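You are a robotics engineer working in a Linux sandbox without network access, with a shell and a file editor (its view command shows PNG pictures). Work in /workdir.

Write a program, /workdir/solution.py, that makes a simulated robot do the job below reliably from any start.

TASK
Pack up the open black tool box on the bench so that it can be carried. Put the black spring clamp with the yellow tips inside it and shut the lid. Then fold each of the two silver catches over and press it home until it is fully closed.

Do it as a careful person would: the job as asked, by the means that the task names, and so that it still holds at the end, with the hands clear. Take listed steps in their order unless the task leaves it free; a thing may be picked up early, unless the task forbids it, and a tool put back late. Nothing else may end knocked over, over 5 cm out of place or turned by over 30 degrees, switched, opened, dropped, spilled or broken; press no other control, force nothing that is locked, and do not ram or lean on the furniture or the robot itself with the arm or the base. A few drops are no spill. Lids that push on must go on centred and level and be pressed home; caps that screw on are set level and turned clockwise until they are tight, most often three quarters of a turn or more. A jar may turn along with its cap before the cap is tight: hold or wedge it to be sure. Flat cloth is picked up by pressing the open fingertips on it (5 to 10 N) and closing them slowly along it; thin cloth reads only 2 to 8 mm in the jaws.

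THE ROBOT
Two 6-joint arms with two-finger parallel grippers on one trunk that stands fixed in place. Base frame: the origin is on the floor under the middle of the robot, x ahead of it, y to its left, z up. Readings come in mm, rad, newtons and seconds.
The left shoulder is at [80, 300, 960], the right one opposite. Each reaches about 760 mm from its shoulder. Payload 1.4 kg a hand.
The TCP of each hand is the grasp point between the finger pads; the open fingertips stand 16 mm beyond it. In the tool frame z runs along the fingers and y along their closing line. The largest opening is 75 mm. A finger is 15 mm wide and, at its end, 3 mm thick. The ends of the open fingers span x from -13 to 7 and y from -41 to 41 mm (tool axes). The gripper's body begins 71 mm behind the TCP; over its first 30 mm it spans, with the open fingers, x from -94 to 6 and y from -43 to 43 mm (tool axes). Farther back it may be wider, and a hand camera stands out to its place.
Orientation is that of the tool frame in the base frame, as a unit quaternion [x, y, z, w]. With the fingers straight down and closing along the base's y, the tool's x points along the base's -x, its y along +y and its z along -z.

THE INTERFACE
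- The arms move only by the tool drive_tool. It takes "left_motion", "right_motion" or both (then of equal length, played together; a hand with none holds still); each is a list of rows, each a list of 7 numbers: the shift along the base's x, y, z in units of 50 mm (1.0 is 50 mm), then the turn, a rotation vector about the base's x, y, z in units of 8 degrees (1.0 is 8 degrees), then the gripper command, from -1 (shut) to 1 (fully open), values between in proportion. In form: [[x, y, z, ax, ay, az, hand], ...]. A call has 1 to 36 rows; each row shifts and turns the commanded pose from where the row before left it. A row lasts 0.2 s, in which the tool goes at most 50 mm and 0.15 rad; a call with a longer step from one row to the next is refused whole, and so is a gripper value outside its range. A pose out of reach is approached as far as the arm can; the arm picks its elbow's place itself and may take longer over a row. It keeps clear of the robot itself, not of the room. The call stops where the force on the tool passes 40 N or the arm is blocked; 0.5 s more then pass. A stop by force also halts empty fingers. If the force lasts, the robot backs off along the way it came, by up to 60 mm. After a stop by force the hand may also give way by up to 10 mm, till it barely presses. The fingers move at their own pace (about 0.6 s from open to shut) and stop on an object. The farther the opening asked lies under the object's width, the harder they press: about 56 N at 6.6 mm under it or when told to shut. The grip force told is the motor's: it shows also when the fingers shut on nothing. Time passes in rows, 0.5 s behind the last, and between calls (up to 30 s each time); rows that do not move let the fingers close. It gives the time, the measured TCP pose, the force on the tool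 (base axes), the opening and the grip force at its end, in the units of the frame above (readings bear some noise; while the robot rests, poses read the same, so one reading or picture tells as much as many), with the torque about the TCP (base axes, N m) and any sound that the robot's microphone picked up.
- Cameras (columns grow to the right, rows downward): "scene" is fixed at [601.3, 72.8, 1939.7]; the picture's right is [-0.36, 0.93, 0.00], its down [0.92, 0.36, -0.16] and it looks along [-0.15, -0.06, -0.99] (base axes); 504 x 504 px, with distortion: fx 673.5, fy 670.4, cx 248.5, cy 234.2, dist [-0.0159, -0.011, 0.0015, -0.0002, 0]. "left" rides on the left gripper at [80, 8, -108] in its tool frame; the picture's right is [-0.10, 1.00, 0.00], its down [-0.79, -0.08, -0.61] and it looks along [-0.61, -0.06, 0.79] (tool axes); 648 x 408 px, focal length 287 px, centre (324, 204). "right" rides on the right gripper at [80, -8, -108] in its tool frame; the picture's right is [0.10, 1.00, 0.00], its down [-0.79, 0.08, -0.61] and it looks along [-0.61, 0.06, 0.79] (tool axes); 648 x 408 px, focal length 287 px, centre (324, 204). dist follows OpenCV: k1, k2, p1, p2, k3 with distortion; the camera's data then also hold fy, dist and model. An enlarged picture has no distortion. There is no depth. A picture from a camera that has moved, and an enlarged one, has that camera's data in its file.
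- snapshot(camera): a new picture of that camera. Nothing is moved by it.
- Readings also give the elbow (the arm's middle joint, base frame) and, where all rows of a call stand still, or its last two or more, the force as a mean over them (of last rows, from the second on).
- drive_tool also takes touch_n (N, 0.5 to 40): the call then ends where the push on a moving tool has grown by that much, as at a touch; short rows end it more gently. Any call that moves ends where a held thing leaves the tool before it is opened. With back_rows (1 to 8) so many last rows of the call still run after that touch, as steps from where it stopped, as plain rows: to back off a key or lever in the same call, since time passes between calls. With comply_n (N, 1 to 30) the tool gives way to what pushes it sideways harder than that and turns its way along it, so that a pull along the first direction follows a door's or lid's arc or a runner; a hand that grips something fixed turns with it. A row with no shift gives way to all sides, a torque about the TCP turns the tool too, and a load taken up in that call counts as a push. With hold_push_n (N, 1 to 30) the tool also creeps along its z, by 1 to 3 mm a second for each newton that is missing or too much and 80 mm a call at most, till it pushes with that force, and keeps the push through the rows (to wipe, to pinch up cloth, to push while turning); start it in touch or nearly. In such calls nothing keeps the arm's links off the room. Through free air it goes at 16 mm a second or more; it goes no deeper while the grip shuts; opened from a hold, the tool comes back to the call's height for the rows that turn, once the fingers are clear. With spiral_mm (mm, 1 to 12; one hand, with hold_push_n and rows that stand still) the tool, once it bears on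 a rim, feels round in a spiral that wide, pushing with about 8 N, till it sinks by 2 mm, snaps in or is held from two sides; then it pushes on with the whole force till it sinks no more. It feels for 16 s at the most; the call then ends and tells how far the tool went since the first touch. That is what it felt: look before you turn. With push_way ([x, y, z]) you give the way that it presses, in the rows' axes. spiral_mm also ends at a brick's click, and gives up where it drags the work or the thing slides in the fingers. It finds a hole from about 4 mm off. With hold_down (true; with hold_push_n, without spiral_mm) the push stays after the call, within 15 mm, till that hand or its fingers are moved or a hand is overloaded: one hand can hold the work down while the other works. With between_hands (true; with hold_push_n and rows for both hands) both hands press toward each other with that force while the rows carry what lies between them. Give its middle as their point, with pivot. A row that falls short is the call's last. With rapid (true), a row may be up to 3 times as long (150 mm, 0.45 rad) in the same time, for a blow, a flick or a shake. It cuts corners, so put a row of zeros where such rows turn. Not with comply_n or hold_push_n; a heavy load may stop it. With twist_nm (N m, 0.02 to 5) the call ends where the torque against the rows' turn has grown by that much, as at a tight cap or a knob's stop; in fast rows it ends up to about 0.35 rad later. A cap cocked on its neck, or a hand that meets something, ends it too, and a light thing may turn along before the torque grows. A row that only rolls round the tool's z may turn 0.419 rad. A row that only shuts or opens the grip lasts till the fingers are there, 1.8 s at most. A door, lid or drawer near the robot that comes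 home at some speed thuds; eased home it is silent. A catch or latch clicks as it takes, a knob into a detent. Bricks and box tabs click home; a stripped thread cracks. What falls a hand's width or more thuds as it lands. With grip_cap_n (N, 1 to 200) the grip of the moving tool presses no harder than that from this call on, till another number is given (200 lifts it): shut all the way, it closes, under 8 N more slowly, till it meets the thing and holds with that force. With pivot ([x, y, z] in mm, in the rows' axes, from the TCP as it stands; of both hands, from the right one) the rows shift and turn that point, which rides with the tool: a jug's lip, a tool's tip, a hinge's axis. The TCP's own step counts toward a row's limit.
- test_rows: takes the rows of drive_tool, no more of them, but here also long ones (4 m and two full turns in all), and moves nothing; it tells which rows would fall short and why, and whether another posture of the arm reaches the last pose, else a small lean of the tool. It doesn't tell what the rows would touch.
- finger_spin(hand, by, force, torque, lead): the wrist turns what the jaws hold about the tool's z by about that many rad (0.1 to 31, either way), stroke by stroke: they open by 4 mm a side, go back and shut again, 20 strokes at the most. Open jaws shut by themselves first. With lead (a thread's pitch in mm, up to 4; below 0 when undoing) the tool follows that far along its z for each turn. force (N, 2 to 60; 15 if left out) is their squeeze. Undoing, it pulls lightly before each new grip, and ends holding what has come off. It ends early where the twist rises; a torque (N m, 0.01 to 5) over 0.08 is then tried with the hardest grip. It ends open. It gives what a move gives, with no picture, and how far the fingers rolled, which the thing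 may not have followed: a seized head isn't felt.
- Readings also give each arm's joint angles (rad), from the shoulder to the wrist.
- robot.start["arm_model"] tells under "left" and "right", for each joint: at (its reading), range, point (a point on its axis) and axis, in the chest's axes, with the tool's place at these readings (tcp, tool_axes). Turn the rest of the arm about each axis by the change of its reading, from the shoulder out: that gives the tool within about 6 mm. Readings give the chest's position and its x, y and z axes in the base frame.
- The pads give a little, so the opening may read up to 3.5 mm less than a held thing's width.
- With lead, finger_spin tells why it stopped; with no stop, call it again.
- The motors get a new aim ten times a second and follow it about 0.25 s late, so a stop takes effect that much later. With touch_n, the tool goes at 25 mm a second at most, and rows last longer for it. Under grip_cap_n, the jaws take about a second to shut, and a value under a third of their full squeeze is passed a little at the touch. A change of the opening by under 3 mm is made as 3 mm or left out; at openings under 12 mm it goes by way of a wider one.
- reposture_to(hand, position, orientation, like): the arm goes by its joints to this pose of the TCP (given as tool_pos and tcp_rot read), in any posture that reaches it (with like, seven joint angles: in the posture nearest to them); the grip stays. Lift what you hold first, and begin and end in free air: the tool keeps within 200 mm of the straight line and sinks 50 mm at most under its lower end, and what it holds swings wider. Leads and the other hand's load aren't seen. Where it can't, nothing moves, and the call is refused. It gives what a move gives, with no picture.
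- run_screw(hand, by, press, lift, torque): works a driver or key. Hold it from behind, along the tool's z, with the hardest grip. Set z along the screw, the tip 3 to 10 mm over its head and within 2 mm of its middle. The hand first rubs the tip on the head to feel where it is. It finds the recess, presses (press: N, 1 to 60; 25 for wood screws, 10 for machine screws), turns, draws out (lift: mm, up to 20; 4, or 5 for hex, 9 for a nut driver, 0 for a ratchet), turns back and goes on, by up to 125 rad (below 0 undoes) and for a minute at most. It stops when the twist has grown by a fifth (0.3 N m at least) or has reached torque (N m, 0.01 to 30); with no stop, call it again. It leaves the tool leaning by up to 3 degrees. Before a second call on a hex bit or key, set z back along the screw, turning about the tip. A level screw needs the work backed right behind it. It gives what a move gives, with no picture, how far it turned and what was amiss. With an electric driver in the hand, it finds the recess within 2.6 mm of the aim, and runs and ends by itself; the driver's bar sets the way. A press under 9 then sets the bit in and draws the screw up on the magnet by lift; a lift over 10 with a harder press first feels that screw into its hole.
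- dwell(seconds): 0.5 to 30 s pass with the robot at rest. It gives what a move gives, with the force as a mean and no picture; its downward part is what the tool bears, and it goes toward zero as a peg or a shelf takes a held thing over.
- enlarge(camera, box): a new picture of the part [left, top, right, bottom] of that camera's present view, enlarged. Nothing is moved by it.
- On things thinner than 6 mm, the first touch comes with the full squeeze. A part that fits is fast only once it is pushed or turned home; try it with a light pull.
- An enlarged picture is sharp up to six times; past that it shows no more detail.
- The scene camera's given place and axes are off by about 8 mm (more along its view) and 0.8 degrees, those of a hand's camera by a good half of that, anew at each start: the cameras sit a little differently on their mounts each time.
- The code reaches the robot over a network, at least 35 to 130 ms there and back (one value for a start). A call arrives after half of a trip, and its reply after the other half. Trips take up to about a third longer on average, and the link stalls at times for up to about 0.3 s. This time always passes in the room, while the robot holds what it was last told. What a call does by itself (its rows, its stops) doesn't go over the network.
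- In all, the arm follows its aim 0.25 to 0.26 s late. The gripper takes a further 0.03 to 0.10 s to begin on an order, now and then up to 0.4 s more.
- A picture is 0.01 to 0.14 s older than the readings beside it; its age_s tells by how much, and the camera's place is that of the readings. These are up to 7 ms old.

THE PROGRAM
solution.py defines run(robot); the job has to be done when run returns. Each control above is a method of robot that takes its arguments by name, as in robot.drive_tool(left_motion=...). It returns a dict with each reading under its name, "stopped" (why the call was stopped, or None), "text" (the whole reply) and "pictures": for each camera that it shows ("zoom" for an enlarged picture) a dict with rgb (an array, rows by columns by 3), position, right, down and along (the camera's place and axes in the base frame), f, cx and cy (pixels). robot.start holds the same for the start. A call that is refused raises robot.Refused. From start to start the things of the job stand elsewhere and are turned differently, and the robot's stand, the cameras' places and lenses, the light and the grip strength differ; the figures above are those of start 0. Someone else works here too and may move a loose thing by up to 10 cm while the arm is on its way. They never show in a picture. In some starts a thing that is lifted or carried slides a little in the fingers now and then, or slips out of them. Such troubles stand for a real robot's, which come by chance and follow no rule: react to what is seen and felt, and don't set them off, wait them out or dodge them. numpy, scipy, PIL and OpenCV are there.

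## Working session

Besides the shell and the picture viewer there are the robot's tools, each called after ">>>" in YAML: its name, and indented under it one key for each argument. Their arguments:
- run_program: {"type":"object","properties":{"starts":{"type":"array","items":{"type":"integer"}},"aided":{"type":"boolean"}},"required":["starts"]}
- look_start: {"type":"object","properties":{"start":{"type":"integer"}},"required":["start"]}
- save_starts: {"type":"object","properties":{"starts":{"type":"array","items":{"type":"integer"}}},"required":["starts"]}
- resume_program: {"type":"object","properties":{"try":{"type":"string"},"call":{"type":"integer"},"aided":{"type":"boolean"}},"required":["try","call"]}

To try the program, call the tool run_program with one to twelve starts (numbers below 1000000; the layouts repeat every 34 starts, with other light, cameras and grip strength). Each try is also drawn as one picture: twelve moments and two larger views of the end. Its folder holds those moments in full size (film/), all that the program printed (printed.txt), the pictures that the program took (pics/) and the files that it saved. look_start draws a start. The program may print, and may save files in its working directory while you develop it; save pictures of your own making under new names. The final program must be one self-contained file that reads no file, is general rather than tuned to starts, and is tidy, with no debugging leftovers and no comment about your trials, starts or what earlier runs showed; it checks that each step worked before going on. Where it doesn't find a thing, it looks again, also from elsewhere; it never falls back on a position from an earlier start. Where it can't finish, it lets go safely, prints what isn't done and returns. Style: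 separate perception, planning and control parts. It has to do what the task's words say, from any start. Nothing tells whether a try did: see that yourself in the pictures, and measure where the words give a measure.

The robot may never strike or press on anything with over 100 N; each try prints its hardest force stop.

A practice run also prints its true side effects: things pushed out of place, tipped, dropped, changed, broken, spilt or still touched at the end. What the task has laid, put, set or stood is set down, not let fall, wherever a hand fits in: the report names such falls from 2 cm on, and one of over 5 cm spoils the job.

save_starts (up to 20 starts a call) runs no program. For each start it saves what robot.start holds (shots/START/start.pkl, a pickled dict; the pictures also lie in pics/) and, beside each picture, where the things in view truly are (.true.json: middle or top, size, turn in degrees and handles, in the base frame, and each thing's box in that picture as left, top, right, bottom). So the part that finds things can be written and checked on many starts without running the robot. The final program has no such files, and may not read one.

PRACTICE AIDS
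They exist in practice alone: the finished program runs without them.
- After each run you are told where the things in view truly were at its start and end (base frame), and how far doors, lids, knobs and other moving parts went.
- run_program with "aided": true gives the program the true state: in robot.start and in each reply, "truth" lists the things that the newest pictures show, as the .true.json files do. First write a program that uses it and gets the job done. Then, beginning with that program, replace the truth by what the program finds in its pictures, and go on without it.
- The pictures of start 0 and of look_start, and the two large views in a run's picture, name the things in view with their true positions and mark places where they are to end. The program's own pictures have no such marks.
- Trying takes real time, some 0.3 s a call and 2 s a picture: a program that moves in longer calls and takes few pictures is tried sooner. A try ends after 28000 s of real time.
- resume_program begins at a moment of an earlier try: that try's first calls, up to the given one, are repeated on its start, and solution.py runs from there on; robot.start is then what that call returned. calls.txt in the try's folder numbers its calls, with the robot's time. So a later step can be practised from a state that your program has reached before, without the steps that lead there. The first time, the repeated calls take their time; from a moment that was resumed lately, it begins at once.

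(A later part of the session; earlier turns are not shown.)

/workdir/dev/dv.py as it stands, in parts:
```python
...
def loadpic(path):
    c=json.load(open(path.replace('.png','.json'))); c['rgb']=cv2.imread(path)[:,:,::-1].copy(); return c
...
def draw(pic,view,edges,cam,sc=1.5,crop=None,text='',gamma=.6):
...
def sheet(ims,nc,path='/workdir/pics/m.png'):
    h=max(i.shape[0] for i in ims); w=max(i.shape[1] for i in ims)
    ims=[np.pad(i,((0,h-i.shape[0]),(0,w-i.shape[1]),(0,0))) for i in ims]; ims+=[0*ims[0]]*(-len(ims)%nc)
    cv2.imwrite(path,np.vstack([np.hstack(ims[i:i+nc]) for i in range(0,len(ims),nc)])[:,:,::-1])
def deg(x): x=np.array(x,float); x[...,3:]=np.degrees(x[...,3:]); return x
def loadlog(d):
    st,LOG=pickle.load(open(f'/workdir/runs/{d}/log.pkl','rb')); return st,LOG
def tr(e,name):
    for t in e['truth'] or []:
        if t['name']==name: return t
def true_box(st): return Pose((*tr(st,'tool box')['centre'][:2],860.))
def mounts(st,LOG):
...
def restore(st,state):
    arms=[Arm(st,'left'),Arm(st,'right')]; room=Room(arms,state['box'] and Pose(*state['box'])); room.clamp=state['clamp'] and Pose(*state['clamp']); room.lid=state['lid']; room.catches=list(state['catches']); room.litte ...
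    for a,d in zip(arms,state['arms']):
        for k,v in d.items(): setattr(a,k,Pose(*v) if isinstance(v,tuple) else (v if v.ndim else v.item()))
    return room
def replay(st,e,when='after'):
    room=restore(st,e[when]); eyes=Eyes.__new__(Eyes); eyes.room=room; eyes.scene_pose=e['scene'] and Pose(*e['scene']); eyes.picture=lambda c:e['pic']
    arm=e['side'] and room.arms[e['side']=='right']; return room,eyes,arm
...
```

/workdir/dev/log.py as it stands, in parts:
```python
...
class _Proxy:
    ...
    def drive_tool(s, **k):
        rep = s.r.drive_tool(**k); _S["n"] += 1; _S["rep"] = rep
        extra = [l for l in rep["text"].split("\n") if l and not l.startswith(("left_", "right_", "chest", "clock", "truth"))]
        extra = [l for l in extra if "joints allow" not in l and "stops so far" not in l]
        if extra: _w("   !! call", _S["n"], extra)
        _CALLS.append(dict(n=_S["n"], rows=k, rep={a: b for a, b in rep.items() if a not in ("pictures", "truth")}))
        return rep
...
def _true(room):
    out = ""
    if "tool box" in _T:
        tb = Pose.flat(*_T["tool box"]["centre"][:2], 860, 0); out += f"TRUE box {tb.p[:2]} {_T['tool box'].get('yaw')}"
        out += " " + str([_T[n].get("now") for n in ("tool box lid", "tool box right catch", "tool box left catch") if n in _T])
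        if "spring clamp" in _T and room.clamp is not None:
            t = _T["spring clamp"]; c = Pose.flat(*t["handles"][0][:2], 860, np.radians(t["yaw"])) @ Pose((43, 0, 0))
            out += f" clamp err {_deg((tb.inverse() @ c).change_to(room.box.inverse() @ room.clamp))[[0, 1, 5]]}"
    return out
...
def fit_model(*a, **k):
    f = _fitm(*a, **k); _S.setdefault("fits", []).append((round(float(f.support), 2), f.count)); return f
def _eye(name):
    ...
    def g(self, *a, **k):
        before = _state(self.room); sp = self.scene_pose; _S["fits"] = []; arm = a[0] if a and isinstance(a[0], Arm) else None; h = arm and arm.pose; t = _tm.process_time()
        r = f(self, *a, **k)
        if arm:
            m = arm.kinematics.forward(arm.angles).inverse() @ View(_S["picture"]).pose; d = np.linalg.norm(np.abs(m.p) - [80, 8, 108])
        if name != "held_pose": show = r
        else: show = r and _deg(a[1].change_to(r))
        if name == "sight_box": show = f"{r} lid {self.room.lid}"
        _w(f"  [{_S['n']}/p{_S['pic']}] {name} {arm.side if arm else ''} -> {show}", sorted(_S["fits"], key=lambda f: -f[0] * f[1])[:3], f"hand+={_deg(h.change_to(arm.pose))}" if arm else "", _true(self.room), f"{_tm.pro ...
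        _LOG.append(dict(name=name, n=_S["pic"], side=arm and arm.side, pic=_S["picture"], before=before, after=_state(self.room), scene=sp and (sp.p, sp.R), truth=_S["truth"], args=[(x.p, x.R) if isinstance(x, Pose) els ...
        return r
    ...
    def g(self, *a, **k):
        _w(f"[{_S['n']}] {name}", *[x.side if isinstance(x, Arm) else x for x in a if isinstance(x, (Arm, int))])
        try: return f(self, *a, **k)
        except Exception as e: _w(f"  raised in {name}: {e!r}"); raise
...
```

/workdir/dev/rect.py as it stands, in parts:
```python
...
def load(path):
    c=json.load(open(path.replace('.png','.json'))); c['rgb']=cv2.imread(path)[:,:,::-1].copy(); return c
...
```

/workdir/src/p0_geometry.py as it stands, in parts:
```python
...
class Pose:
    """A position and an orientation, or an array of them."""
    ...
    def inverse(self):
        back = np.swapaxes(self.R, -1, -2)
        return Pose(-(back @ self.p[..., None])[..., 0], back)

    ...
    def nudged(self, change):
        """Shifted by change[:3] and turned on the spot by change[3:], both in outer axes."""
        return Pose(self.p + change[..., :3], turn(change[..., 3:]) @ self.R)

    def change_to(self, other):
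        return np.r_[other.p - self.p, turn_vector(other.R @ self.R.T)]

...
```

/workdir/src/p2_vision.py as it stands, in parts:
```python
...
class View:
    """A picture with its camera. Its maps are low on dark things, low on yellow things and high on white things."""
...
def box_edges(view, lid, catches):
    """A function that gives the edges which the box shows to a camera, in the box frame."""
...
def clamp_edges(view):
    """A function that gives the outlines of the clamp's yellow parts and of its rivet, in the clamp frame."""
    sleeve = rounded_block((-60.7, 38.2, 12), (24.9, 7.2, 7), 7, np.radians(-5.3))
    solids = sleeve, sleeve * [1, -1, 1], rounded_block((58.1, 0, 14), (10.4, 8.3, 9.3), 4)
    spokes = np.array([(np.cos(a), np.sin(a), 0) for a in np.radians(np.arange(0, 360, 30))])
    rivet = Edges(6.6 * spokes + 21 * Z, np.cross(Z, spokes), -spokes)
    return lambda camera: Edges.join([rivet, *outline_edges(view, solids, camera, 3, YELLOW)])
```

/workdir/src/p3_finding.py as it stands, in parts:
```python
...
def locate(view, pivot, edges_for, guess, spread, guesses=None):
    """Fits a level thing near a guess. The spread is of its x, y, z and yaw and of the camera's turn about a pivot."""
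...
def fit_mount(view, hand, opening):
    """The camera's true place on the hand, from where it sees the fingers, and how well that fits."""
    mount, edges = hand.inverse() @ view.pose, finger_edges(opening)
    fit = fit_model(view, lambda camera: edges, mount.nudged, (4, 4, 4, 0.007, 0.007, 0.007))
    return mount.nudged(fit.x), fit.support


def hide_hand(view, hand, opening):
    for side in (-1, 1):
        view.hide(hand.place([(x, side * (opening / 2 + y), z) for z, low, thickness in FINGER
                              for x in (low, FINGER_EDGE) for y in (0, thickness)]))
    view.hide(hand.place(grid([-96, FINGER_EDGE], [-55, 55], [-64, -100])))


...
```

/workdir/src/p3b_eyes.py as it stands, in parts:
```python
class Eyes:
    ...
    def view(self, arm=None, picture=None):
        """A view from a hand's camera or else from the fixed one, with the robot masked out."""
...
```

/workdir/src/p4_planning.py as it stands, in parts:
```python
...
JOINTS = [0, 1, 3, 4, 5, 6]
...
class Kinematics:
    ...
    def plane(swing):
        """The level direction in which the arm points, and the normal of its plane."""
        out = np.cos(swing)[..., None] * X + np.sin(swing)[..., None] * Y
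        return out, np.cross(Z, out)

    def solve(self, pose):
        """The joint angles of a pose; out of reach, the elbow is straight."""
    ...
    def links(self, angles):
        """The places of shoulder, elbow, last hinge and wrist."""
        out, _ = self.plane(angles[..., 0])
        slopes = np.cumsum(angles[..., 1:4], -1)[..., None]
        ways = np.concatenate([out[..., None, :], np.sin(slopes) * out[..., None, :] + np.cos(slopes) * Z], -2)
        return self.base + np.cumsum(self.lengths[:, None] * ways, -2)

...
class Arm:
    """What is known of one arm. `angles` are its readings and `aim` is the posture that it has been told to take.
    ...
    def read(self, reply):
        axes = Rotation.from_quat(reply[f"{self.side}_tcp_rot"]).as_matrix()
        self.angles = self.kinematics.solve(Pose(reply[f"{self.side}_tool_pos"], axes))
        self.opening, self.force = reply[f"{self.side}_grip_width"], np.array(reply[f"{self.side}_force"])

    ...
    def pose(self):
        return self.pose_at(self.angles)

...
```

```bash
cd /workdir/dev; cat > hd.py <<'E'
from dv import *
import os
D={}
def add(key,st,side,pic,mount,w,box,lid,catches,guess=None):
    a=Arm(st,side); read=View(pic).pose@a.mount.inverse(); q=a.kinematics.solve(read); hand=read
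    for doubt in (20,8):
        v=View(pic,hand@mount); hide_hand(v,hand,w)
        seen=locate(v,hand.p,box_edges(v,lid,catches),box,doubt*np.array([1,1,.7,1e-5,.003,.003,.003]))
        hand=box@seen.pose.inverse()@Pose(hand.p,seen.twist@hand.R)
    if seen.support>.7 and seen.count>120: D.setdefault((key,side),[]).append((q,read.change_to(hand),seen.support,seen.count))
exec(open('../src/p3_finding.py').read())
st,LOG=loadlog('015_start14'); m=Pose(*LOG[-1]['after']['arms'][0]['mount'])
for f in sorted(glob.glob('../runs/015_start14/pics/*left.png'))[1:]: add(14,st,'left',loadpic(f),m,75,Pose((620,-35,860)),105,[100,100])
for s in (0,1,5,9):
    st,LOG=loadlog(f'010_start{s}'); box=true_box(st)
    for side in ('left','right'):
        m,_=fit_mount(View(st['pictures'][side]),Arm(st,side).pose,75)
        for e in LOG:
            if e['side']==side: add(s,st,side,e['pic'],m,e['w'],box,105,[100,100])
for run,s in (('012_start0',0),('013_start1',1),('013_start14',14),('014_start14',14),('013_start7',7),('013_start21',21)):
    st,LOG=loadlog(run); box=true_box(st)
    for e in LOG:
        t=tr(e,'tool box')
        if e['side'] and t and np.abs(np.array(t['centre'][:2])-box.p[:2]).max()<2 and e['name']!='held_pose':
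            room=restore(st,e['after']); a=room.arms[e['side']=='right']; add(s,st,e['side'],e['pic'],a.mount,a.opening,box,room.lid,room.catches)
pickle.dump(D,open('hd.pkl','wb'))
for k,v in D.items():
    print(k,len(v))
    if k[1]=='left':
      for q,d,s,n in v[::max(1,len(v)//9)]: print('  ',np.degrees(q).round(),deg(d),round(s,2),n)
E
python hd.py
```

```text
(14, 'left') 39
   [  13.   17.   54.   82.   43. -103.] [ -1.2  -0.9 -18.9  -2.3   5.2  -0.2] 0.83 268
   [-14.  46.  15.  87.   4.  13.] [-11.6   6.7 -19.7   1.1   4.5  -0.1] 0.8 184
   [-14.  47.  15.  88.   4.  13.] [-11.3   7.  -19.2   1.1   4.5  -0.2] 0.78 182
   [-14.  34.  38.  73.   4.  13.] [ 4.4  2.7  5.4  0.2  0.5 -0.1] 0.81 169
   [-14.  33.  40.  79.   4.  13.] [ -3.4   5.3 -13.1   1.1   4.5  -0.1] 0.77 175
   [-14.  47.  15.  88.   4. -95.] [ -8.5   8.7 -22.    0.7   5.7  -0.4] 0.84 157
   [-14.  47.  15.  90.   4. -95.] [ -9.1   8.3 -21.6   0.6   5.6  -0.3] 0.83 158
   [  12.   17.   54.   81.   43. -102.] [ -1.7  -0.9 -18.9  -2.3   5.1  -0.1] 0.82 262
   [  3.  20.  37.  94.  29. -83.] [ -2.9   3.9 -19.1  -1.7   5.3  -0.4] 0.86 223
   [-14.  43.  35.  74.   6.  14.] [-0.7  7.2 -1.9  0.5  3.4 -0.4] 0.79 125
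(0, 'left') 8
   [  18.    7.   57.   93.   43. -105.] [-5.4  4.5 -3.4  0.4 -0.7  1.1] 0.88 271
   [ 12.  28.  55.  81.  58. -84.] [-3.4  2.9 -3.8  1.1 -0.4  0.9] 0.88 276
   [ -9.  25.  53.  88.  34. -55.] [-1.9  0.3 -1.2  1.1 -1.5  1.1] 0.78 218
   [ -6.  47.  25.  69.  31. -56.] [-4.7  0.3  1.  -0.1 -0.7  1.3] 0.86 162
   [-68. -33. 117.  43. -34. -13.] [-8.3  1.1  2.1 -1.5 -2.2  1.3] 0.83 173
   [  18.    6.   57.   93.   43. -105.] [-6.3  5.1 -3.4  0.5 -0.5  1.4] 0.89 270
   [  22.   -7.   80.   76.   42. -109.] [-5.5  7.5 -3.5  0.3 -0.5  1.4] 0.91 208
   [  19.   -7.   82.   74.   41. -107.] [-4.6  7.3 -3.5  0.3 -0.5  1.4] 0.91 215
(0, 'right') 3
(1, 'left') 13
   [ -1. -10.  76.  78.  33. -84.] [-4.6  1.7  1.7 -1.6 -2.8 -0.8] 0.84 274
   [-10.  12.  68.  68.  37. -57.] [-2.1  2.9  4.  -1.4 -2.4 -0.7] 0.87 266
   [-25.  17.  65.  75.  29. -37.] [-1.1 -1.   2.5 -1.7 -2.  -0.9] 0.8 220
   [-18.  34.  49.  54.  23. -45.] [-4.9  0.9  3.2 -1.2 -2.1 -0.9] 0.83 174
   [-95.  14.  90.  60. -69. -14.] [-6.8 -3.2 -6.7  0.7  0.7 -0.3] 0.81 143
   [ -3.  -7.  71.  80.  31. -97.] [-5.5  1.1  2.5 -1.6 -2.8 -0.8] 0.81 271
   [  0.  -5.  67.  88.  28. -90.] [-3.9  3.4  1.3 -1.8 -2.8 -0.7] 0.84 252
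   [ -7.  23.  75.  53.  27. -39.] [-2.5  1.9  5.  -0.6 -2.3 -0.7] 0.79 206
   [ -5.  -0.  61.  90.  23. -84.] [-6.2 -2.  -2.3 -1.8 -3.2 -0.4] 0.82 230
   [ -7.  23.  74.  54.  27. -38.] [-2.3  2.   4.4 -0.9 -2.4 -0.7] 0.78 209
   [ -9.  26.  81.  44.  26. -37.] [-0.5  3.   5.1 -0.6 -1.9 -1.3] 0.7 136
   [ -7.   0.  61.  89.  22. -83.] [-4.4  1.3 -2.1 -2.3 -2.8 -1. ] 0.83 225
   [ -6.   1.  59.  91.  23. -84.] [-4.9 -0.2  1.7 -1.7 -2.7 -0.9] 0.82 222
(1, 'right') 2
(5, 'left') 7
   [ -2. -10.  76.  79.  33. -83.] [-4.9  3.6  3.7  0.3 -3.6 -0.2] 0.91 237
   [-10.  12.  67.  68.  37. -56.] [-2.7  1.   4.7  0.3 -3.6 -0.4] 0.9 250
   [-26.  17.  64.  75.  29. -37.] [-2.5 -3.4  3.  -0.6 -3.7 -0.9] 0.78 216
   [-19.  34.  48.  54.  22. -45.] [-6.4 -3.3  6.2  0.  -3.4 -0.3] 0.82 172
   [-7. 40. 53. 75. 34. 86.] [-8.2  2.  10.1 -0.7 -1.5 -2.2] 0.76 124
   [-95.  14.  89.  58. -70. -14.] [-14.   -4.5  -0.7  -0.7  -1.4  -0.6] 0.83 136
   [ -3.  -7.  72.  79.  32. -95.] [-5.1  2.1  4.9  0.3 -3.6 -0.5] 0.89 248
(5, 'right') 1
(9, 'left') 7
   [  17.    7.   57.   92.   42. -105.] [-5.7  6.2  6.5  0.3 -4.6 -0.8] 0.91 259
   [ 12.  28.  56.  80.  58. -84.] [-4.4  6.5  5.6  0.1 -4.7 -0.5] 0.88 258
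   [ -9.  26.  53.  88.  34. -55.] [-1.6 -1.2  4.1 -1.3 -4.4 -0.9] 0.79 214
   [ -6.  47.  24.  70.  31. -56.] [-7.4  2.7 10.6 -0.8 -3.6 -1.3] 0.83 168
   [ 9. 40. 63. 61. 45. 89.] [-6.2  3.5  6.  -0.6 -3.5 -1.6] 0.75 134
   [-68. -33. 118.  42. -34. -13.] [-19.4  13.1   2.5  -2.5  -1.1  -2.6] 0.71 149
   [  18.    7.   57.   93.   43. -105.] [-6.   6.9  6.4  0.4 -4.6 -0.7] 0.91 260
(9, 'right') 1
(14, 'right') 1
(7, 'left') 4
   [  21.   25.   46.   89.   47. -104.] [-2.8  1.8  2.2 -0.2 -3.1 -1.4] 0.87 230
   [  -3.   54.   21.   79.    8. -106.] [-3.1 -4.2  1.8 -0.3 -1.9 -1.4] 0.92 129
   [  20.   23.   48.   91.   45. -102.] [-2.5  1.2  1.2 -0.4 -3.2 -1.3] 0.92 232
   [  21.   23.   48.   91.   45. -103.] [-2.6  1.2  1.2 -0.4 -3.2 -1.4] 0.91 230
(7, 'right') 1
(21, 'left') 9
   [  5.   7.  54.  91.  31. -85.] [-6.7  5.8  3.2 -2.  -1.7  1.4] 0.91 223
   [  13.    8.   67.   80.   42. -106.] [-8.8  4.   1.7 -1.5 -1.6  1.2] 0.92 221
   [  14.    8.   66.   82.   43. -107.] [-9.1  3.9  1.5 -1.4 -1.6  1.2] 0.91 227
   [  14.    9.   65.   82.   43. -106.] [-8.7  6.5  1.7 -1.5 -1.6  1.5] 0.92 221
   [  13.    9.   65.   82.   43. -106.] [-9.6  4.8  0.8 -1.5 -1.7  1.6] 0.9 226
   [  14.    9.   65.   82.   43. -107.] [-8.9  3.7  1.7 -1.5 -1.6  1.3] 0.91 227
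   [  14.    9.   65.   82.   43. -106.] [-9.1  3.5  1.5 -1.5 -1.6  1.2] 0.91 225
   [  14.    9.   65.   82.   43. -107.] [-9.8  3.1  1.  -1.5 -1.7  1.3] 0.91 225
   [  14.   10.   63.   83.   43. -107.] [-9.4  5.7  0.9 -1.5 -1.6  1.6] 0.9 226
```

```bash
cd /workdir/dev; cat > a.py <<'E'
from dv import *
st,LOG=loadlog('015_start14'); m=Pose(*LOG[-1]['after']['arms'][0]['mount']); a=Arm(st,'left'); box=Pose((620,-35,860))
fs=sorted(glob.glob('../runs/015_start14/pics/*left.png'))[1:]
ims=[]
for i in (12,22):
    pic=loadpic(fs[i]); read=View(pic).pose@a.mount.inverse(); print(fs[i],np.degrees(a.kinematics.solve(read)),pic['age_s'])
    for ch in ([4.4,2.7,5.4,.2,.5,-.1],[-3.4,5.3,-15,1.1,4.5,-.1]):
        ch=np.array(ch); ch[3:]=np.radians(ch[3:]); hand=read.nudged(ch); v=View(pic,hand@m); hide_hand(v,hand,75); cam=box.inverse()@v.pose
        ims.append(draw(pic,v,box_edges(v,105,[100,100])(cam),cam,1.05,text=f'{i} {deg(ch)}'))
sheet(ims,2)
E
python a.py
```

```text
../runs/015_start14/pics/038_left.png [-14.   33.7  38.   72.5   4.   12.8] 0.049
../runs/015_start14/pics/060_left.png [-13.9  33.2  39.6  72.6   4.2  12.9] 0.022
```

View /workdir/pics/m.png

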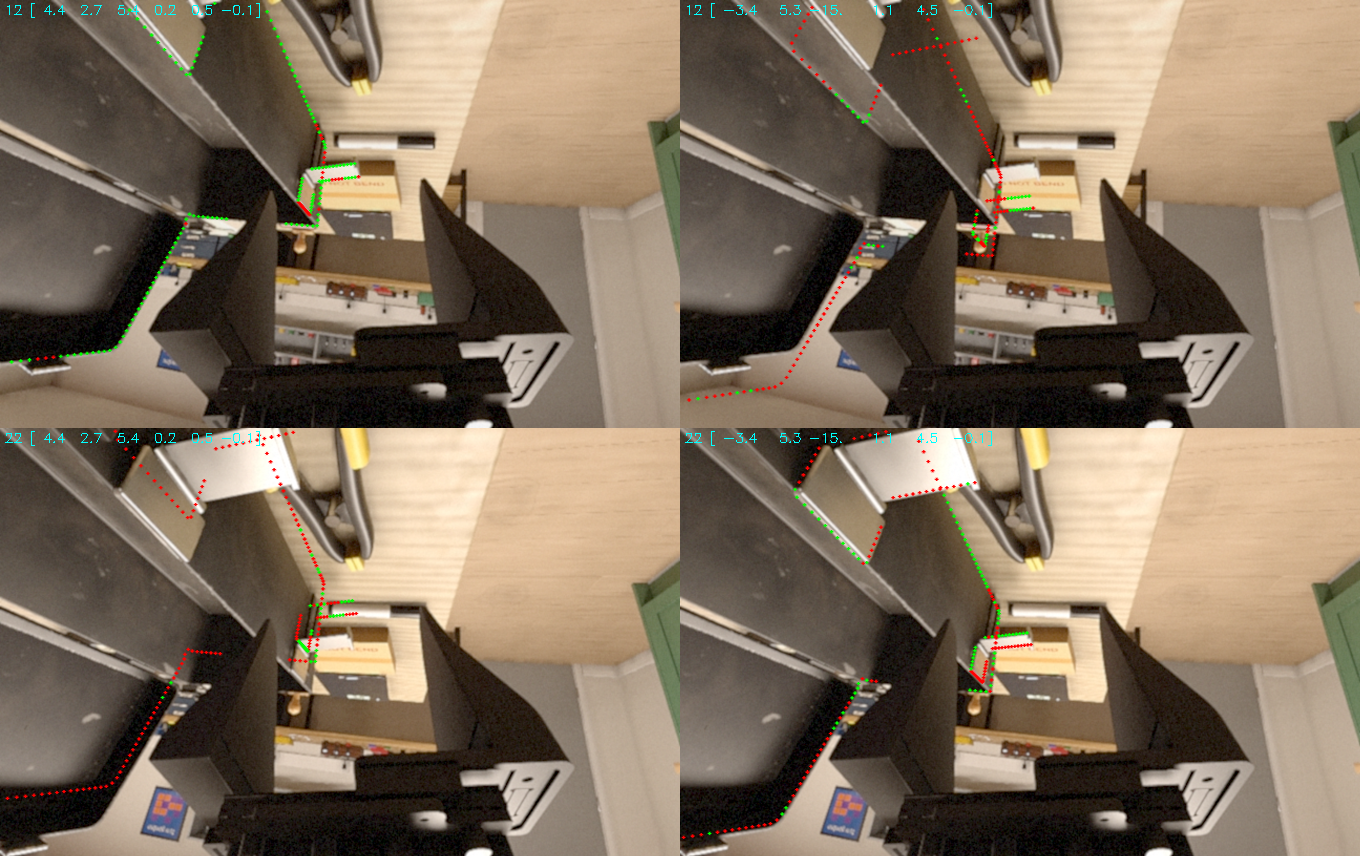

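```bash
cd /workdir/dev; cat > a.py <<'E'
from dv import *
run='015_start14'
st,LOG=loadlog(run); C=pickle.load(open(f'/workdir/runs/{run}/calls.pkl','rb'))
a=Arm(st,'left'); k=a.kinematics; print(k.lengths,k.base,k.wrist)
for c in C[2:28]:
    r=c['rep']; a.read(r); raw=np.array(r['left_joint angles'])[JOINTS]; e=np.array(r['left_elbow'])-k.base
    out,_=k.plane(a.angles[0]); sh=np.degrees(np.arctan2(e@out-k.lengths[0],e[2]))
    print(c['n'],r['clock'],'q',np.degrees(a.angles[1:4]),'raw',np.degrees(raw[1:4]),'shoulder from elbow',round(sh,1),'elbow-fk',np.array(r['left_elbow'])-k.links(a.angles)[1], r['text'].split('turn about the tool')[-1][:28].replace('\n',' '))
E
python a.py
```

```text
[ 20.  264.  252.3  74. ] [ 60.1 300.  960. ] [ -44.     0.  -166.3]
4 10.9 q [17.3 54.2 81.6] raw [17.3 68.  67.7] shoulder from elbow 17.3 elbow-fk [ 0.  -0.3  0.1] 's z of: [0.175, -4.014] che
7 15.9 q [45.5 17.  71.1] raw [45.5 30.8 57.3] shoulder from elbow 45.5 elbow-fk [-0.4  0.3 -0. ] 's z of: [2.269, -1.745] che
8 16.7 q [45.7 16.5 71.6] raw [46.  29.7 58.1] shoulder from elbow 46.1 elbow-fk [ 1.   0.1 -1.4] 's z of: [2.269, -1.745] che
10 18.2 q [46.  15.5 78.1] raw [46.1 29.1 64.4] shoulder from elbow 46.1 elbow-fk [ 0.1 -0.1 -0.5] 's z of: [2.269, -1.745] che
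12 19.8 q [46.7 15.5 84.7] raw [47.  28.7 71.2] shoulder from elbow 47.0 elbow-fk [ 0.8 -0.  -1.1] 's z of: [2.269, -1.745] che
14 21.1 q [46.2 15.1 87.5] raw [46.3 28.6 73.8] shoulder from elbow 46.4 elbow-fk [ 0.5 -0.3 -1. ] 's z of: [2.269, -1.745] che
16 22.5 q [46.1 16.4 87.9] raw [46.4 29.5 74.5] shoulder from elbow 46.4 elbow-fk [ 0.9 -0.2 -1.3] 's z of: [2.269, -1.745] che
18 23.9 q [46.4 16.4 89.5] raw [46.7 29.8 75.9] shoulder from elbow 46.7 elbow-fk [ 0.8 -0.3 -0.9] 's z of: [2.269, -1.745] che
20 25.0 q [45.9 16.3 88.1] raw [46.4 29.1 74.9] shoulder from elbow 46.4 elbow-fk [ 1.5 -0.4 -1.9] 's z of: [2.269, -1.745] che
22 26.8 q [47.2 15.  88.4] raw [47.3 28.5 74.8] shoulder from elbow 47.3 elbow-fk [ 0.7 -0.7 -0.4] 's z of: [2.269, -1.745] che
24 28.8 q [46.6 15.8 84.3] raw [46.8 29.2 70.7] shoulder from elbow 46.7 elbow-fk [ 0.5  0.1 -0.3] 's z of: [2.269, -1.745] che
26 30.6 q [46.6 15.5 78.6] raw [46.7 28.9 65. ] shoulder from elbow 46.7 elbow-fk [ 0.5 -0.2 -0.4] 's z of: [2.269, -1.745] che
28 32.2 q [45.8 15.8 72.4] raw [45.7 29.6 58.5] shoulder from elbow 45.8 elbow-fk [ 0.  -0.2 -0.1] 's z of: [2.269, -1.745] che
30 33.6 q [33.8 38.8 73.5] raw [33.8 52.6 59.6] shoulder from elbow 33.8 elbow-fk [-0.1  0.3 -0.4] 's z of: [2.269, -1.745] che
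31 34.4 q [33.8 37.9 72.7] raw [33.7 51.7 58.9] shoulder from elbow 33.7 elbow-fk [-0.1  0.2  0.6] 's z of: [2.269, -1.745] che
33 36.0 q [33.7 39.7 78.1] raw [33.6 53.5 64.3] shoulder from elbow 33.5 elbow-fk [-0.5  0.3  0.3] 's z of: [2.269, -1.745] che
35 37.6 q [33.4 40.1 84. ] raw [33.6 53.6 70.4] shoulder from elbow 33.5 elbow-fk [ 0.6  0.4 -0.4] 's z of: [2.269, -1.745] che
37 39.0 q [33.4 40.1 87.7] raw [33.6 53.6 74.1] shoulder from elbow 33.5 elbow-fk [ 0.3 -0.  -0.3] 's z of: [2.269, -1.745] che
39 40.3 q [33.4 40.1 91.7] raw [33.4 53.8 77.9] shoulder from elbow 33.3 elbow-fk [-0.6  0.2 -0.2] 's z of: [2.269, -1.745] che
41 41.6 q [33.3 40.3 95.3] raw [33.4 53.9 81.7] shoulder from elbow 33.3 elbow-fk [ 0.  -0.1 -0.7] 's z of: [2.269, -1.745] che
43 42.9 q [33.4 40.2 95.9] raw [33.4 53.9 82.1] shoulder from elbow 33.3 elbow-fk [-0.5 -0.3 -0.3] 's z of: [2.269, -1.745] che
45 44.6 q [33.2 40.2 92.2] raw [33.3 53.7 78.6] shoulder from elbow 33.3 elbow-fk [ 0.4 -0.1  0. ] 's z of: [2.269, -1.745] che
47 46.7 q [33.2 40.  84.2] raw [33.2 53.7 70.5] shoulder from elbow 33.3 elbow-fk [0.4 0.  0.1] 's z of: [2.269, -1.745] che
49 48.2 q [33.1 40.  78.7] raw [33.2 53.6 65.1] shoulder from elbow 33.3 elbow-fk [ 0.9 -0.2 -0.2] 's z of: [2.269, -1.745] che
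51 49.7 q [33.1 39.6 72.8] raw [33.2 53.3 59.1] shoulder from elbow 33.2 elbow-fk [ 0.4  0.2 -0.2] 's z of: [2.269, -1.745] che
53 54.9 q [45.3 17.9 71.3] raw [45.6 31.1 57.9] shoulder from elbow 45.5 elbow-fk [ 0.5 -0.3 -0.6] 's z of: [0.349, 0.0] chest 
```

```bash
cd /workdir; python - <<'E'
import cv2,numpy as np,glob
fs=sorted(glob.glob('runs/013_start21/film/*'))
ims=[cv2.imread(f) for f in fs]; print(ims[0].shape)
import os
ps=sorted(glob.glob('runs/013_start21/pics/*.png')); print([os.path.basename(p) for p in ps][:14])
sel=[ims[i] for i in (2,3,4,5)]
h=440
row=np.hstack([cv2.resize(i,(int(i.shape[1]*h/i.shape[0]),h)) for i in sel[:3]])
r2=np.hstack([cv2.imread(p) for p in ps if os.path.basename(p) in ('010_left.png','012_left.png')])
w=max(row.shape[1],r2.shape[1]); pad=lambda i:np.pad(i,((0,0),(0,w-i.shape[1]),(0,0)))
cv2.imwrite('pics/m.png',np.vstack([pad(row),pad(r2)]))
E
sed -n 8,22p runs/013_start21/calls.txt | tr '\n' ';'
```

```text
(400, 640, 3)
['000_left.png', '000_right.png', '000_scene.png', '001_scene.png', '006_scene.png', '007_left.png', '008_scene.png', '012_left.png', '014_left.png', '027_scene.png', '028_left.png', '029_scene.png', '031_scene.png', '032_left.png']
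8 16.1 s drive_tool;9 18.9 s drive_tool;10 19.0 s snapshot;11 21.9 s drive_tool;12 22.1 s snapshot;13 23.9 s drive_tool;14 24.7 s drive_tool;15 26.7 s drive_tool;16 28.1 s drive_tool;17 29.6 s drive_tool;18 31.0 s drive_tool;19 32.7 s drive_tool;20 35.9 s drive_tool;21 38.7 s drive_tool;22 38.8 s snapshot;
```

View /workdir/pics/m.png

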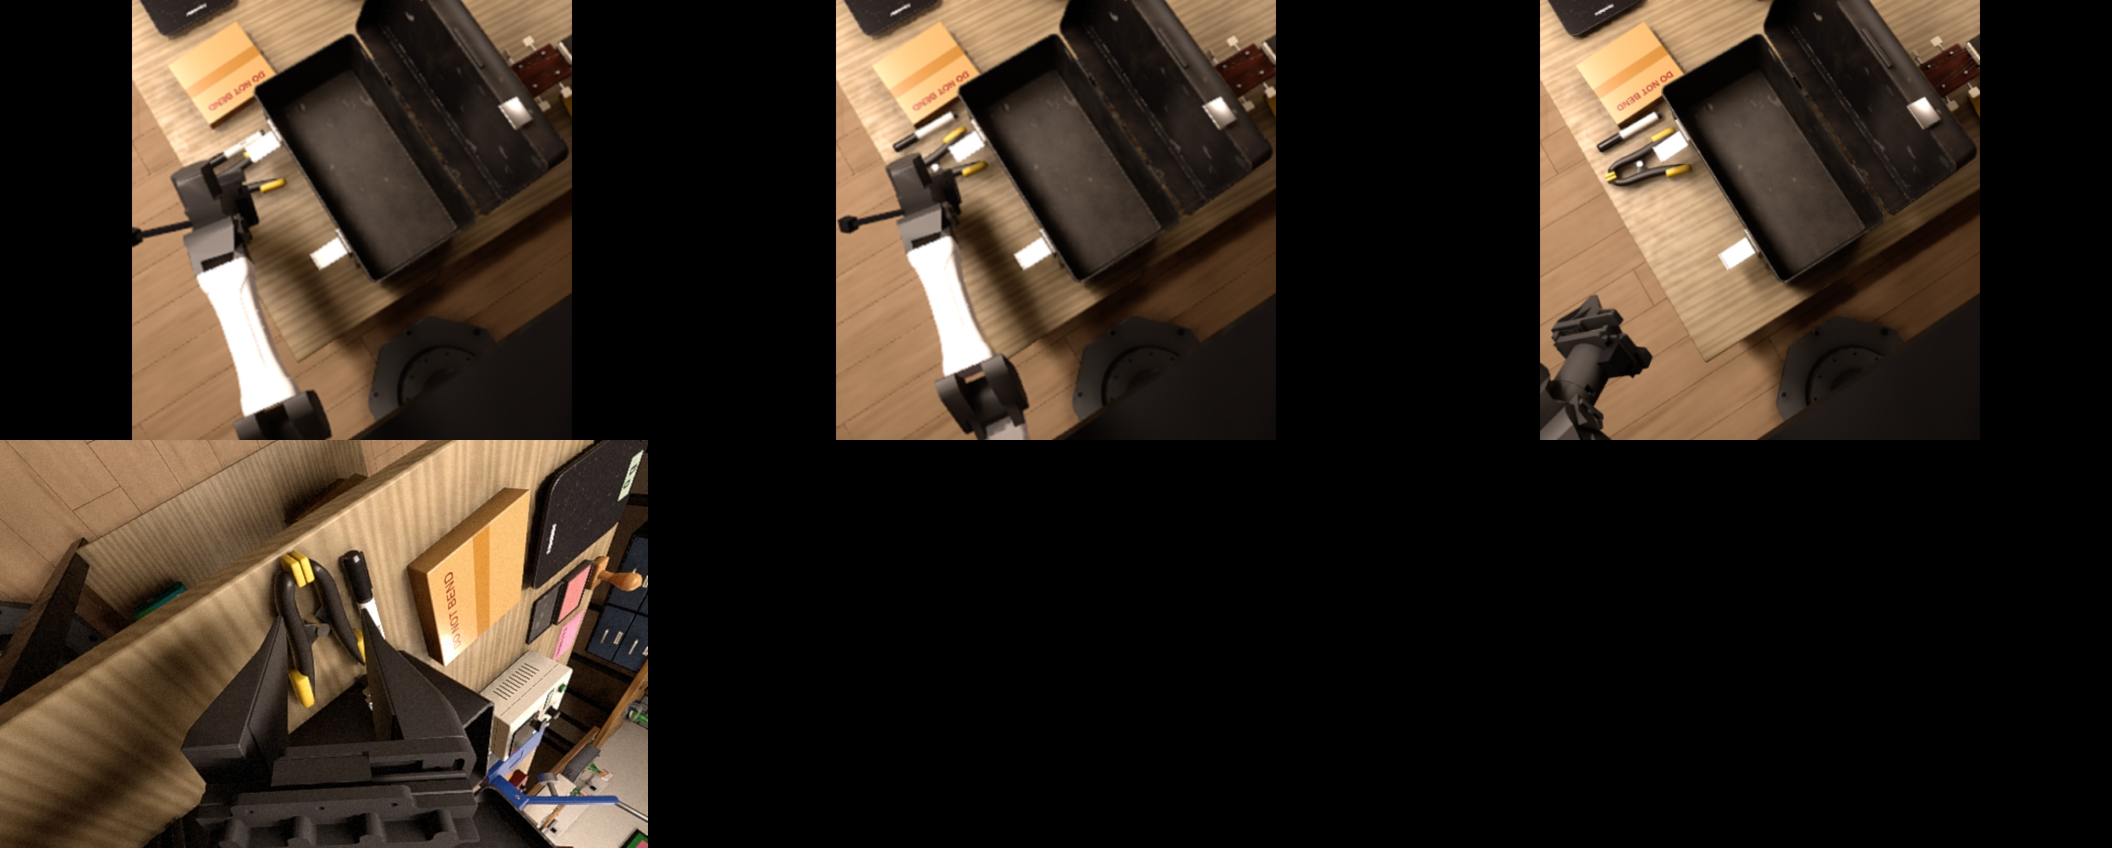

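```bash
cd /workdir; sed 's/"[a-z]* joints allow[^"]*",\?//g; s/TRUE box//' runs/013_start14/dbg.txt | cut -c1-150 | sed -n '191,240p;300,345p'
```

```text
    [127] follow l at [-101.   84.  215.] err [ 1.1 -0.6 -0.9] 0.3d F [ 3. -0.  3.] w 0 
    press axes [ 17. -59. -79.]
     [128] press l [-101.    78.3  191.3] F [-1. -0.  0.] off 3
     [129] press l [-101.7   80.7  183.2] F [0. 0. 2.] off 9
     [130] press l [-102.    80.2  182.5] F [-0.  1.  5.] off 23
     [131] press l [-101.8   80.1  181.1] F [ 2.  3. 10.] off 35
     [132] press l [-101.9   80.3  180. ] F [ 0.  3. 12.] off 48
     [133] press l [-102.2   80.2  179.1] F [-2.  4. 13.] off 61
     [134] press l [-102.1   79.7  177.9] F [-6.  5. 13.] off 74
     [135] press l [-102.1   79.7  177. ] F [-4.  5. 18.] off 87
     [136] press l [-102.6   79.5  174.7] F [-3.  7. 21.] off 98
     [137] press l [-102.5   79.3  171.4] F [-4.  8. 22.] off 108
     [138] press l [-101.8   79.1  167.8] F [-8.  8. 24.] off 119
     [139] press l [-101.9   78.8  166.7] F [-6.  9. 28.] off 131
   !! call 140 stopped in row 5 (left hand): the arm was blocked (hand on something outside); the commanded pose is now the measured one [ 'stops so f
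  raised in shut_lid: Mishap('a move was cut short (stopped in row 5 (left hand): the arm was blocked (hand on something outside); the commanded pose 
[140] draw_back
    [141] follow l at [-112.  118.  222.] err [  2.2   3.  -12.4] 2.1d F [-10.  -1.  -7.] w 0 touch
    [142] follow r at [-219.   44.  174.] err [ 13.   -7.9 -10.7] 3.1d F [ 5.  1. -3.] w 75 touch
[142] shut_lid
[142] take_bearings left
    [143] follow l at [-103.  364.  207.] err [  4.1   3.6 -16.5] 2.6d F [3. 2. 2.] w 0 
  [144/p46] watch_box  -> 36.576861571348985 [(0.74, 251), (0.57, 257)]   [559. -29.] -175.0 [1.1, 100.0, 100.0] 0.3s
  [145/p47] sight_box left -> True lid 0.0 [(0.81, 271), (0.63, 329), (0.73, 266)] hand+=[ 7.3  3.9  7.4 -0.3 -0.5  0.1]  [559. -29.] -175.0 [1.1, 100
[145] come_up_to left
    [146] grip l 0 -> 0.0
    [147] follow l at [-98.  83. 226.] err [ 3.6 -3.7 -8. ] 2.6d F [ 8. -2.  5.] w 0 
    [148] follow l at [-103.   87.  206.] err [-2.1  0.3  2.6] 0.3d F [ 6. -3.  3.] w 0 
    [149] follow l at [-103.   87.  209.] err [-1.4  0.7  4.9] 0.5d F [-6.  0. -2.] w 0 
   !! call 150 None [ 'heard: click', 'stops so far: 1']
    [150] follow l at [-102.   87.  204.] err [-0.1  0.4 -0.5] 0.1d F [-5.  2. -3.] w 0 
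    press axes [ 13. -48. -87.]
     [151] press l [-101.5   80.2  181.9] F [-0. -1.  2.] off 8
     [152] press l [-101.1   80.8  181.1] F [3. 0. 8.] off 6
     [153] press l [-101.4   80.5  180.4] F [2. 0. 9.] off 17
     [154] press l [-101.2   80.9  179.4] F [-0.  1. 10.] off 29
     [155] press l [-102.2   80.3  178.2] F [-4.  2. 10.] off 40
     [156] press l [-102.    80.4  177.7] F [-0.  1. 15.] off 52
     [157] press l [-102.    80.9  176.7] F [-0.  0. 18.] off 63
     [158] press l [-102.8   80.7  175.5] F [-1.  1. 18.] off 74
     [159] press l [-103.7   81.   173.1] F [-4.  2. 19.] off 84
     [160] press l [-103.1   81.1  169.9] F [-2.  1. 23.] off 93
     [161] press l [-102.8   81.4  167.3] F [-1.  1. 26.] off 102
     [162] press l [-103.4   80.9  166.6] F [-6.  4. 24.] off 113
     [163] press l [-103.    81.   165.7] F [-6.  3. 28.] off 124
   !! call 164 stopped in row 4 (left hand): the arm was blocked (hand on something outside); the commanded pose is now the measured one [ 'stops so f
  raised in shut_lid: Mishap('a move was cut short (stopped in row 4 (left hand): the arm was blocked (hand on something outside); the commanded pose 
[164] draw_back
    [165] follow l at [-112.  114.  236.] err [-3.4  4.2 -1.8] 1.1d F [-5.  0. -4.] w 0 touch
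    [166] follow r at [-233.   55.  172.] err [  9.7  -6.3 -15.5] 3.3d F [ 2. -2. -2.] w 75 touch
[213] close_catch 0
[213] take_bearings left
   !! call 214 None ['left hand out of reach, approached as far as the arm can: row 2 (row 2: joint 4 at its end (1 is at the shoulder); short by 7.0 
    [214] follow l at [-88. 372. 222.] err [-8.4 -1.4  2.5] 8.8d F [-0.  1. -1.] w 0 
  [215/p54] watch_box  -> 0.0 [(0.71, 242), (0.71, 242)]   [559. -29.] -175.0 [-0.0, 100.0, 100.0] 0.2s
  [216/p55] sight_box left -> True lid 0.0 [(0.84, 290)] hand+=[-1.4 -0.2 -0.1  0.  -0.2  0.1]  [559. -29.] -175.0 [-0.0, 100.0, 100.0] 0.2s
    [217] grip l 0 -> 0.0
    [218] follow l at [-116.  269.  135.] err [-14.9  -3.8   6.3] 13.1d F [ 2.  0. -1.] w 0 
    [219] follow l at [-129.  216.   48.] err [-12.4  -2.   -0.7] 12.2d F [0. 1. 3.] w 0 
  [220/p56] sight_box left -> True lid 0.0 [(0.79, 145)] hand+=[ 2.1  2.7 -8.4 -0.   0.4  0.5]  [559. -29.] -175.0 [-0.0, 100.0, 100.0] 0.1s
    [221] follow l at [-118.  159.   40.] err [ -0.9   0.3 -12.5] 8.0d F [-2. -0.  2.] w 0 
    [222] follow l at [-115.  139.  134.] err [ 1.5  1.4 -7. ] 9.6d F [-0.  1. -3.] w 0 touch
    [223] follow l at [-116.  150.  139.] err [ 0.6  0.6 -5.4] 10.3d F [ 1. -1. -2.] w 0 
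    [224] follow l at [-116.  149.  139.] err [ 0.7  0.3 -6.4] 10.4d F [-3.  1.  1.] w 0 
    [225] follow l at [-116.  150.  135.] err [ 0.2  0.9 -8.1] 9.0d F [-4.  0.  1.] w 0 
[225] come_up_to right
    [226] grip r 0 -> 0.0
    [227] follow r at [-249.   39.  192.] err [ 10.7  -5.9 -20.7] 4.4d F [ 0.  2. -2.] w 0 
    [228] follow r at [-167. -147.  262.] err [4.2 3.6 0. ] 4.9d F [ 0.  1. -2.] w 0 
    [229] follow r at [-106. -162.  153.] err [10.3  1.5 -1. ] 4.3d F [-1.  1.  0.] w 0 
    [230] follow r at [-112. -137.  135.] err [  5.   -3.7 -18.8] 3.4d F [ 5. -3. -1.] w 0 
    [231] follow r at [-113. -135.  134.] err [  4.   -1.7 -20.5] 3.3d F [ 3. -3. -1.] w 0 
    [232] follow r at [-113. -135.  133.] err [  4.8  -2.1 -21.9] 3.4d F [ 6. -2. -1.] w 0 
    press axes [ 38. -92. -14.] [ 18.  95. -26.]
     [233] press l [-112.1  133.2  133.3] F [ 0.  1. -2.] off 10 r [-110.9 -118.4  129.4] F [ 2. -2. -1.] off 29
     [234] press l [-115.3  129.7  132.9] F [-3.  0.  1.] off 11 r [-113.  -114.   129.9] F [ 4. -2. -1.] off 30
     [235] press l [-117.7  126.3  133.9] F [-2.  0.  0.] off 11 r [-112.6 -113.3  130. ] F [-2. -2. -2.] off 33
     [236] press l [-116.8  122.9  137.3] F [-4.  0.  1.] off 10 r [-113.9 -108.8  130.4] F [-2. -2. -2.] off 32
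     [237] press l [-116.4  122.3  137. ] F [-3.  4.  1.] off 12 r [-113.3 -108.2  130.1] F [ 0. -8. -1.] off 36
     [238] press l [-116.1  121.4  136.8] F [-4.  6.  2.] off 14 r [-113.1 -108.2  130.1] F [-2. -7. -0.] off 36
     [239] press l [-113.8  121.1  136.8] F [-4.  9.  1.] off 17 r [-110.4 -107.6  130.1] F [  1. -10.  -1.] off 40
     [240] press l [-113.7  120.4  136.9] F [-6. 12.  4.] off 20 r [-110.2 -107.2  130. ] F [  2. -13.  -1.] off 45
     [241] press l [-113.7  119.9  136.9] F [-2. 13.  4.] off 24 r [-110.4 -106.9  130.1] F [  1. -13.  -0.] off 50
     [242] press l [-114.  119.  137.] F [-1. 16.  2.] off 27 r [-110.5 -106.5  130.1] F [ -2. -14.  -2.] off 55
     [243] press l [-113.5  118.6  136.8] F [-3. 18.  4.] off 28 r [-110.2 -106.   130.3] F [  2. -18.  -2.] off 60
     [244] press l [-113.3  118.   136.7] F [-3. 20.  5.] off 32 r [-110.4 -105.6  130.3] F [  0. -18.  -2.] off 65
     [245] press l [-112.9  117.8  136.6] F [-5. 21.  5.] off 33 r [-110.1 -105.4  130.3] F [  2. -22.  -1.] off 70
     [246] press l [-111.6  117.6  136.8] F [-4. 23.  6.] off 38 r [-109.3 -104.6  130.3] F [  1. -24.  -0.] off 75
     [247] press l [-111.7  117.   136.9] F [-4. 26.  6.] off 42 r [-109.5 -104.   130.3] F [  2. -26.  -1.] off 80
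     [248] press l [-111.1  116.5  137. ] F [-2. 28.  6.] off 46 r [-109.3 -103.6  130.6] F [ -2. -25.  -2.] off 85
   !! call 249 None [  'heard: click', 'stops so far: 3']
     [249] press l [-109.6  116.7  137.4] F [-6. 28.  7.] off 48 r [-109.2 -101.4  130.6] F [  2. -26.  -1.] off 90
     [250] press l [-109.   134.2  130.6] F [ 1. -1. -1.] off 10 r [-112.3 -117.8  132.5] F [-3.  4.  0.] off 23
    [251] follow l at [-114.  182.  131.] err [ 1.8  1.6 -5. ] 9.9d F [-0. -0.  1.] w 0 
    [252] follow r at [-110. -167.  114.] err [  3.   -1.  -18.6] 4.3d F [-4.  4.  0.] w 0 
[252] close_catch 1
```

```bash
cd /workdir/dev; cat > a.py <<'E'
from dv import *
ims=[]
for run in ('013_start14','013_start7','013_start1','012_start0','014_start14'):
    st,LOG=loadlog(run)
    for e in LOG:
        if e['name']=='held_pose':
            room,eyes,arm=replay(st,e,'before'); v=eyes.view(arm); g=Pose(*e['args'][0])
            f=fit_model(v,clamp_edges(v),lambda x:g.nudged(x).inverse()@arm.mount,(6,4,6,.08,.15,.08)); cam=g.nudged(f.x).inverse()@arm.mount
            ims.append(draw(e['pic'],v,clamp_edges(v)(cam),cam,1.05,(130,10,520,370),f"{run[4:]} p{e['n']} {f.support:.2f} {f.count}"))
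sheet(ims[:12],4)
E
python a.py
```

```text
(no output)
```

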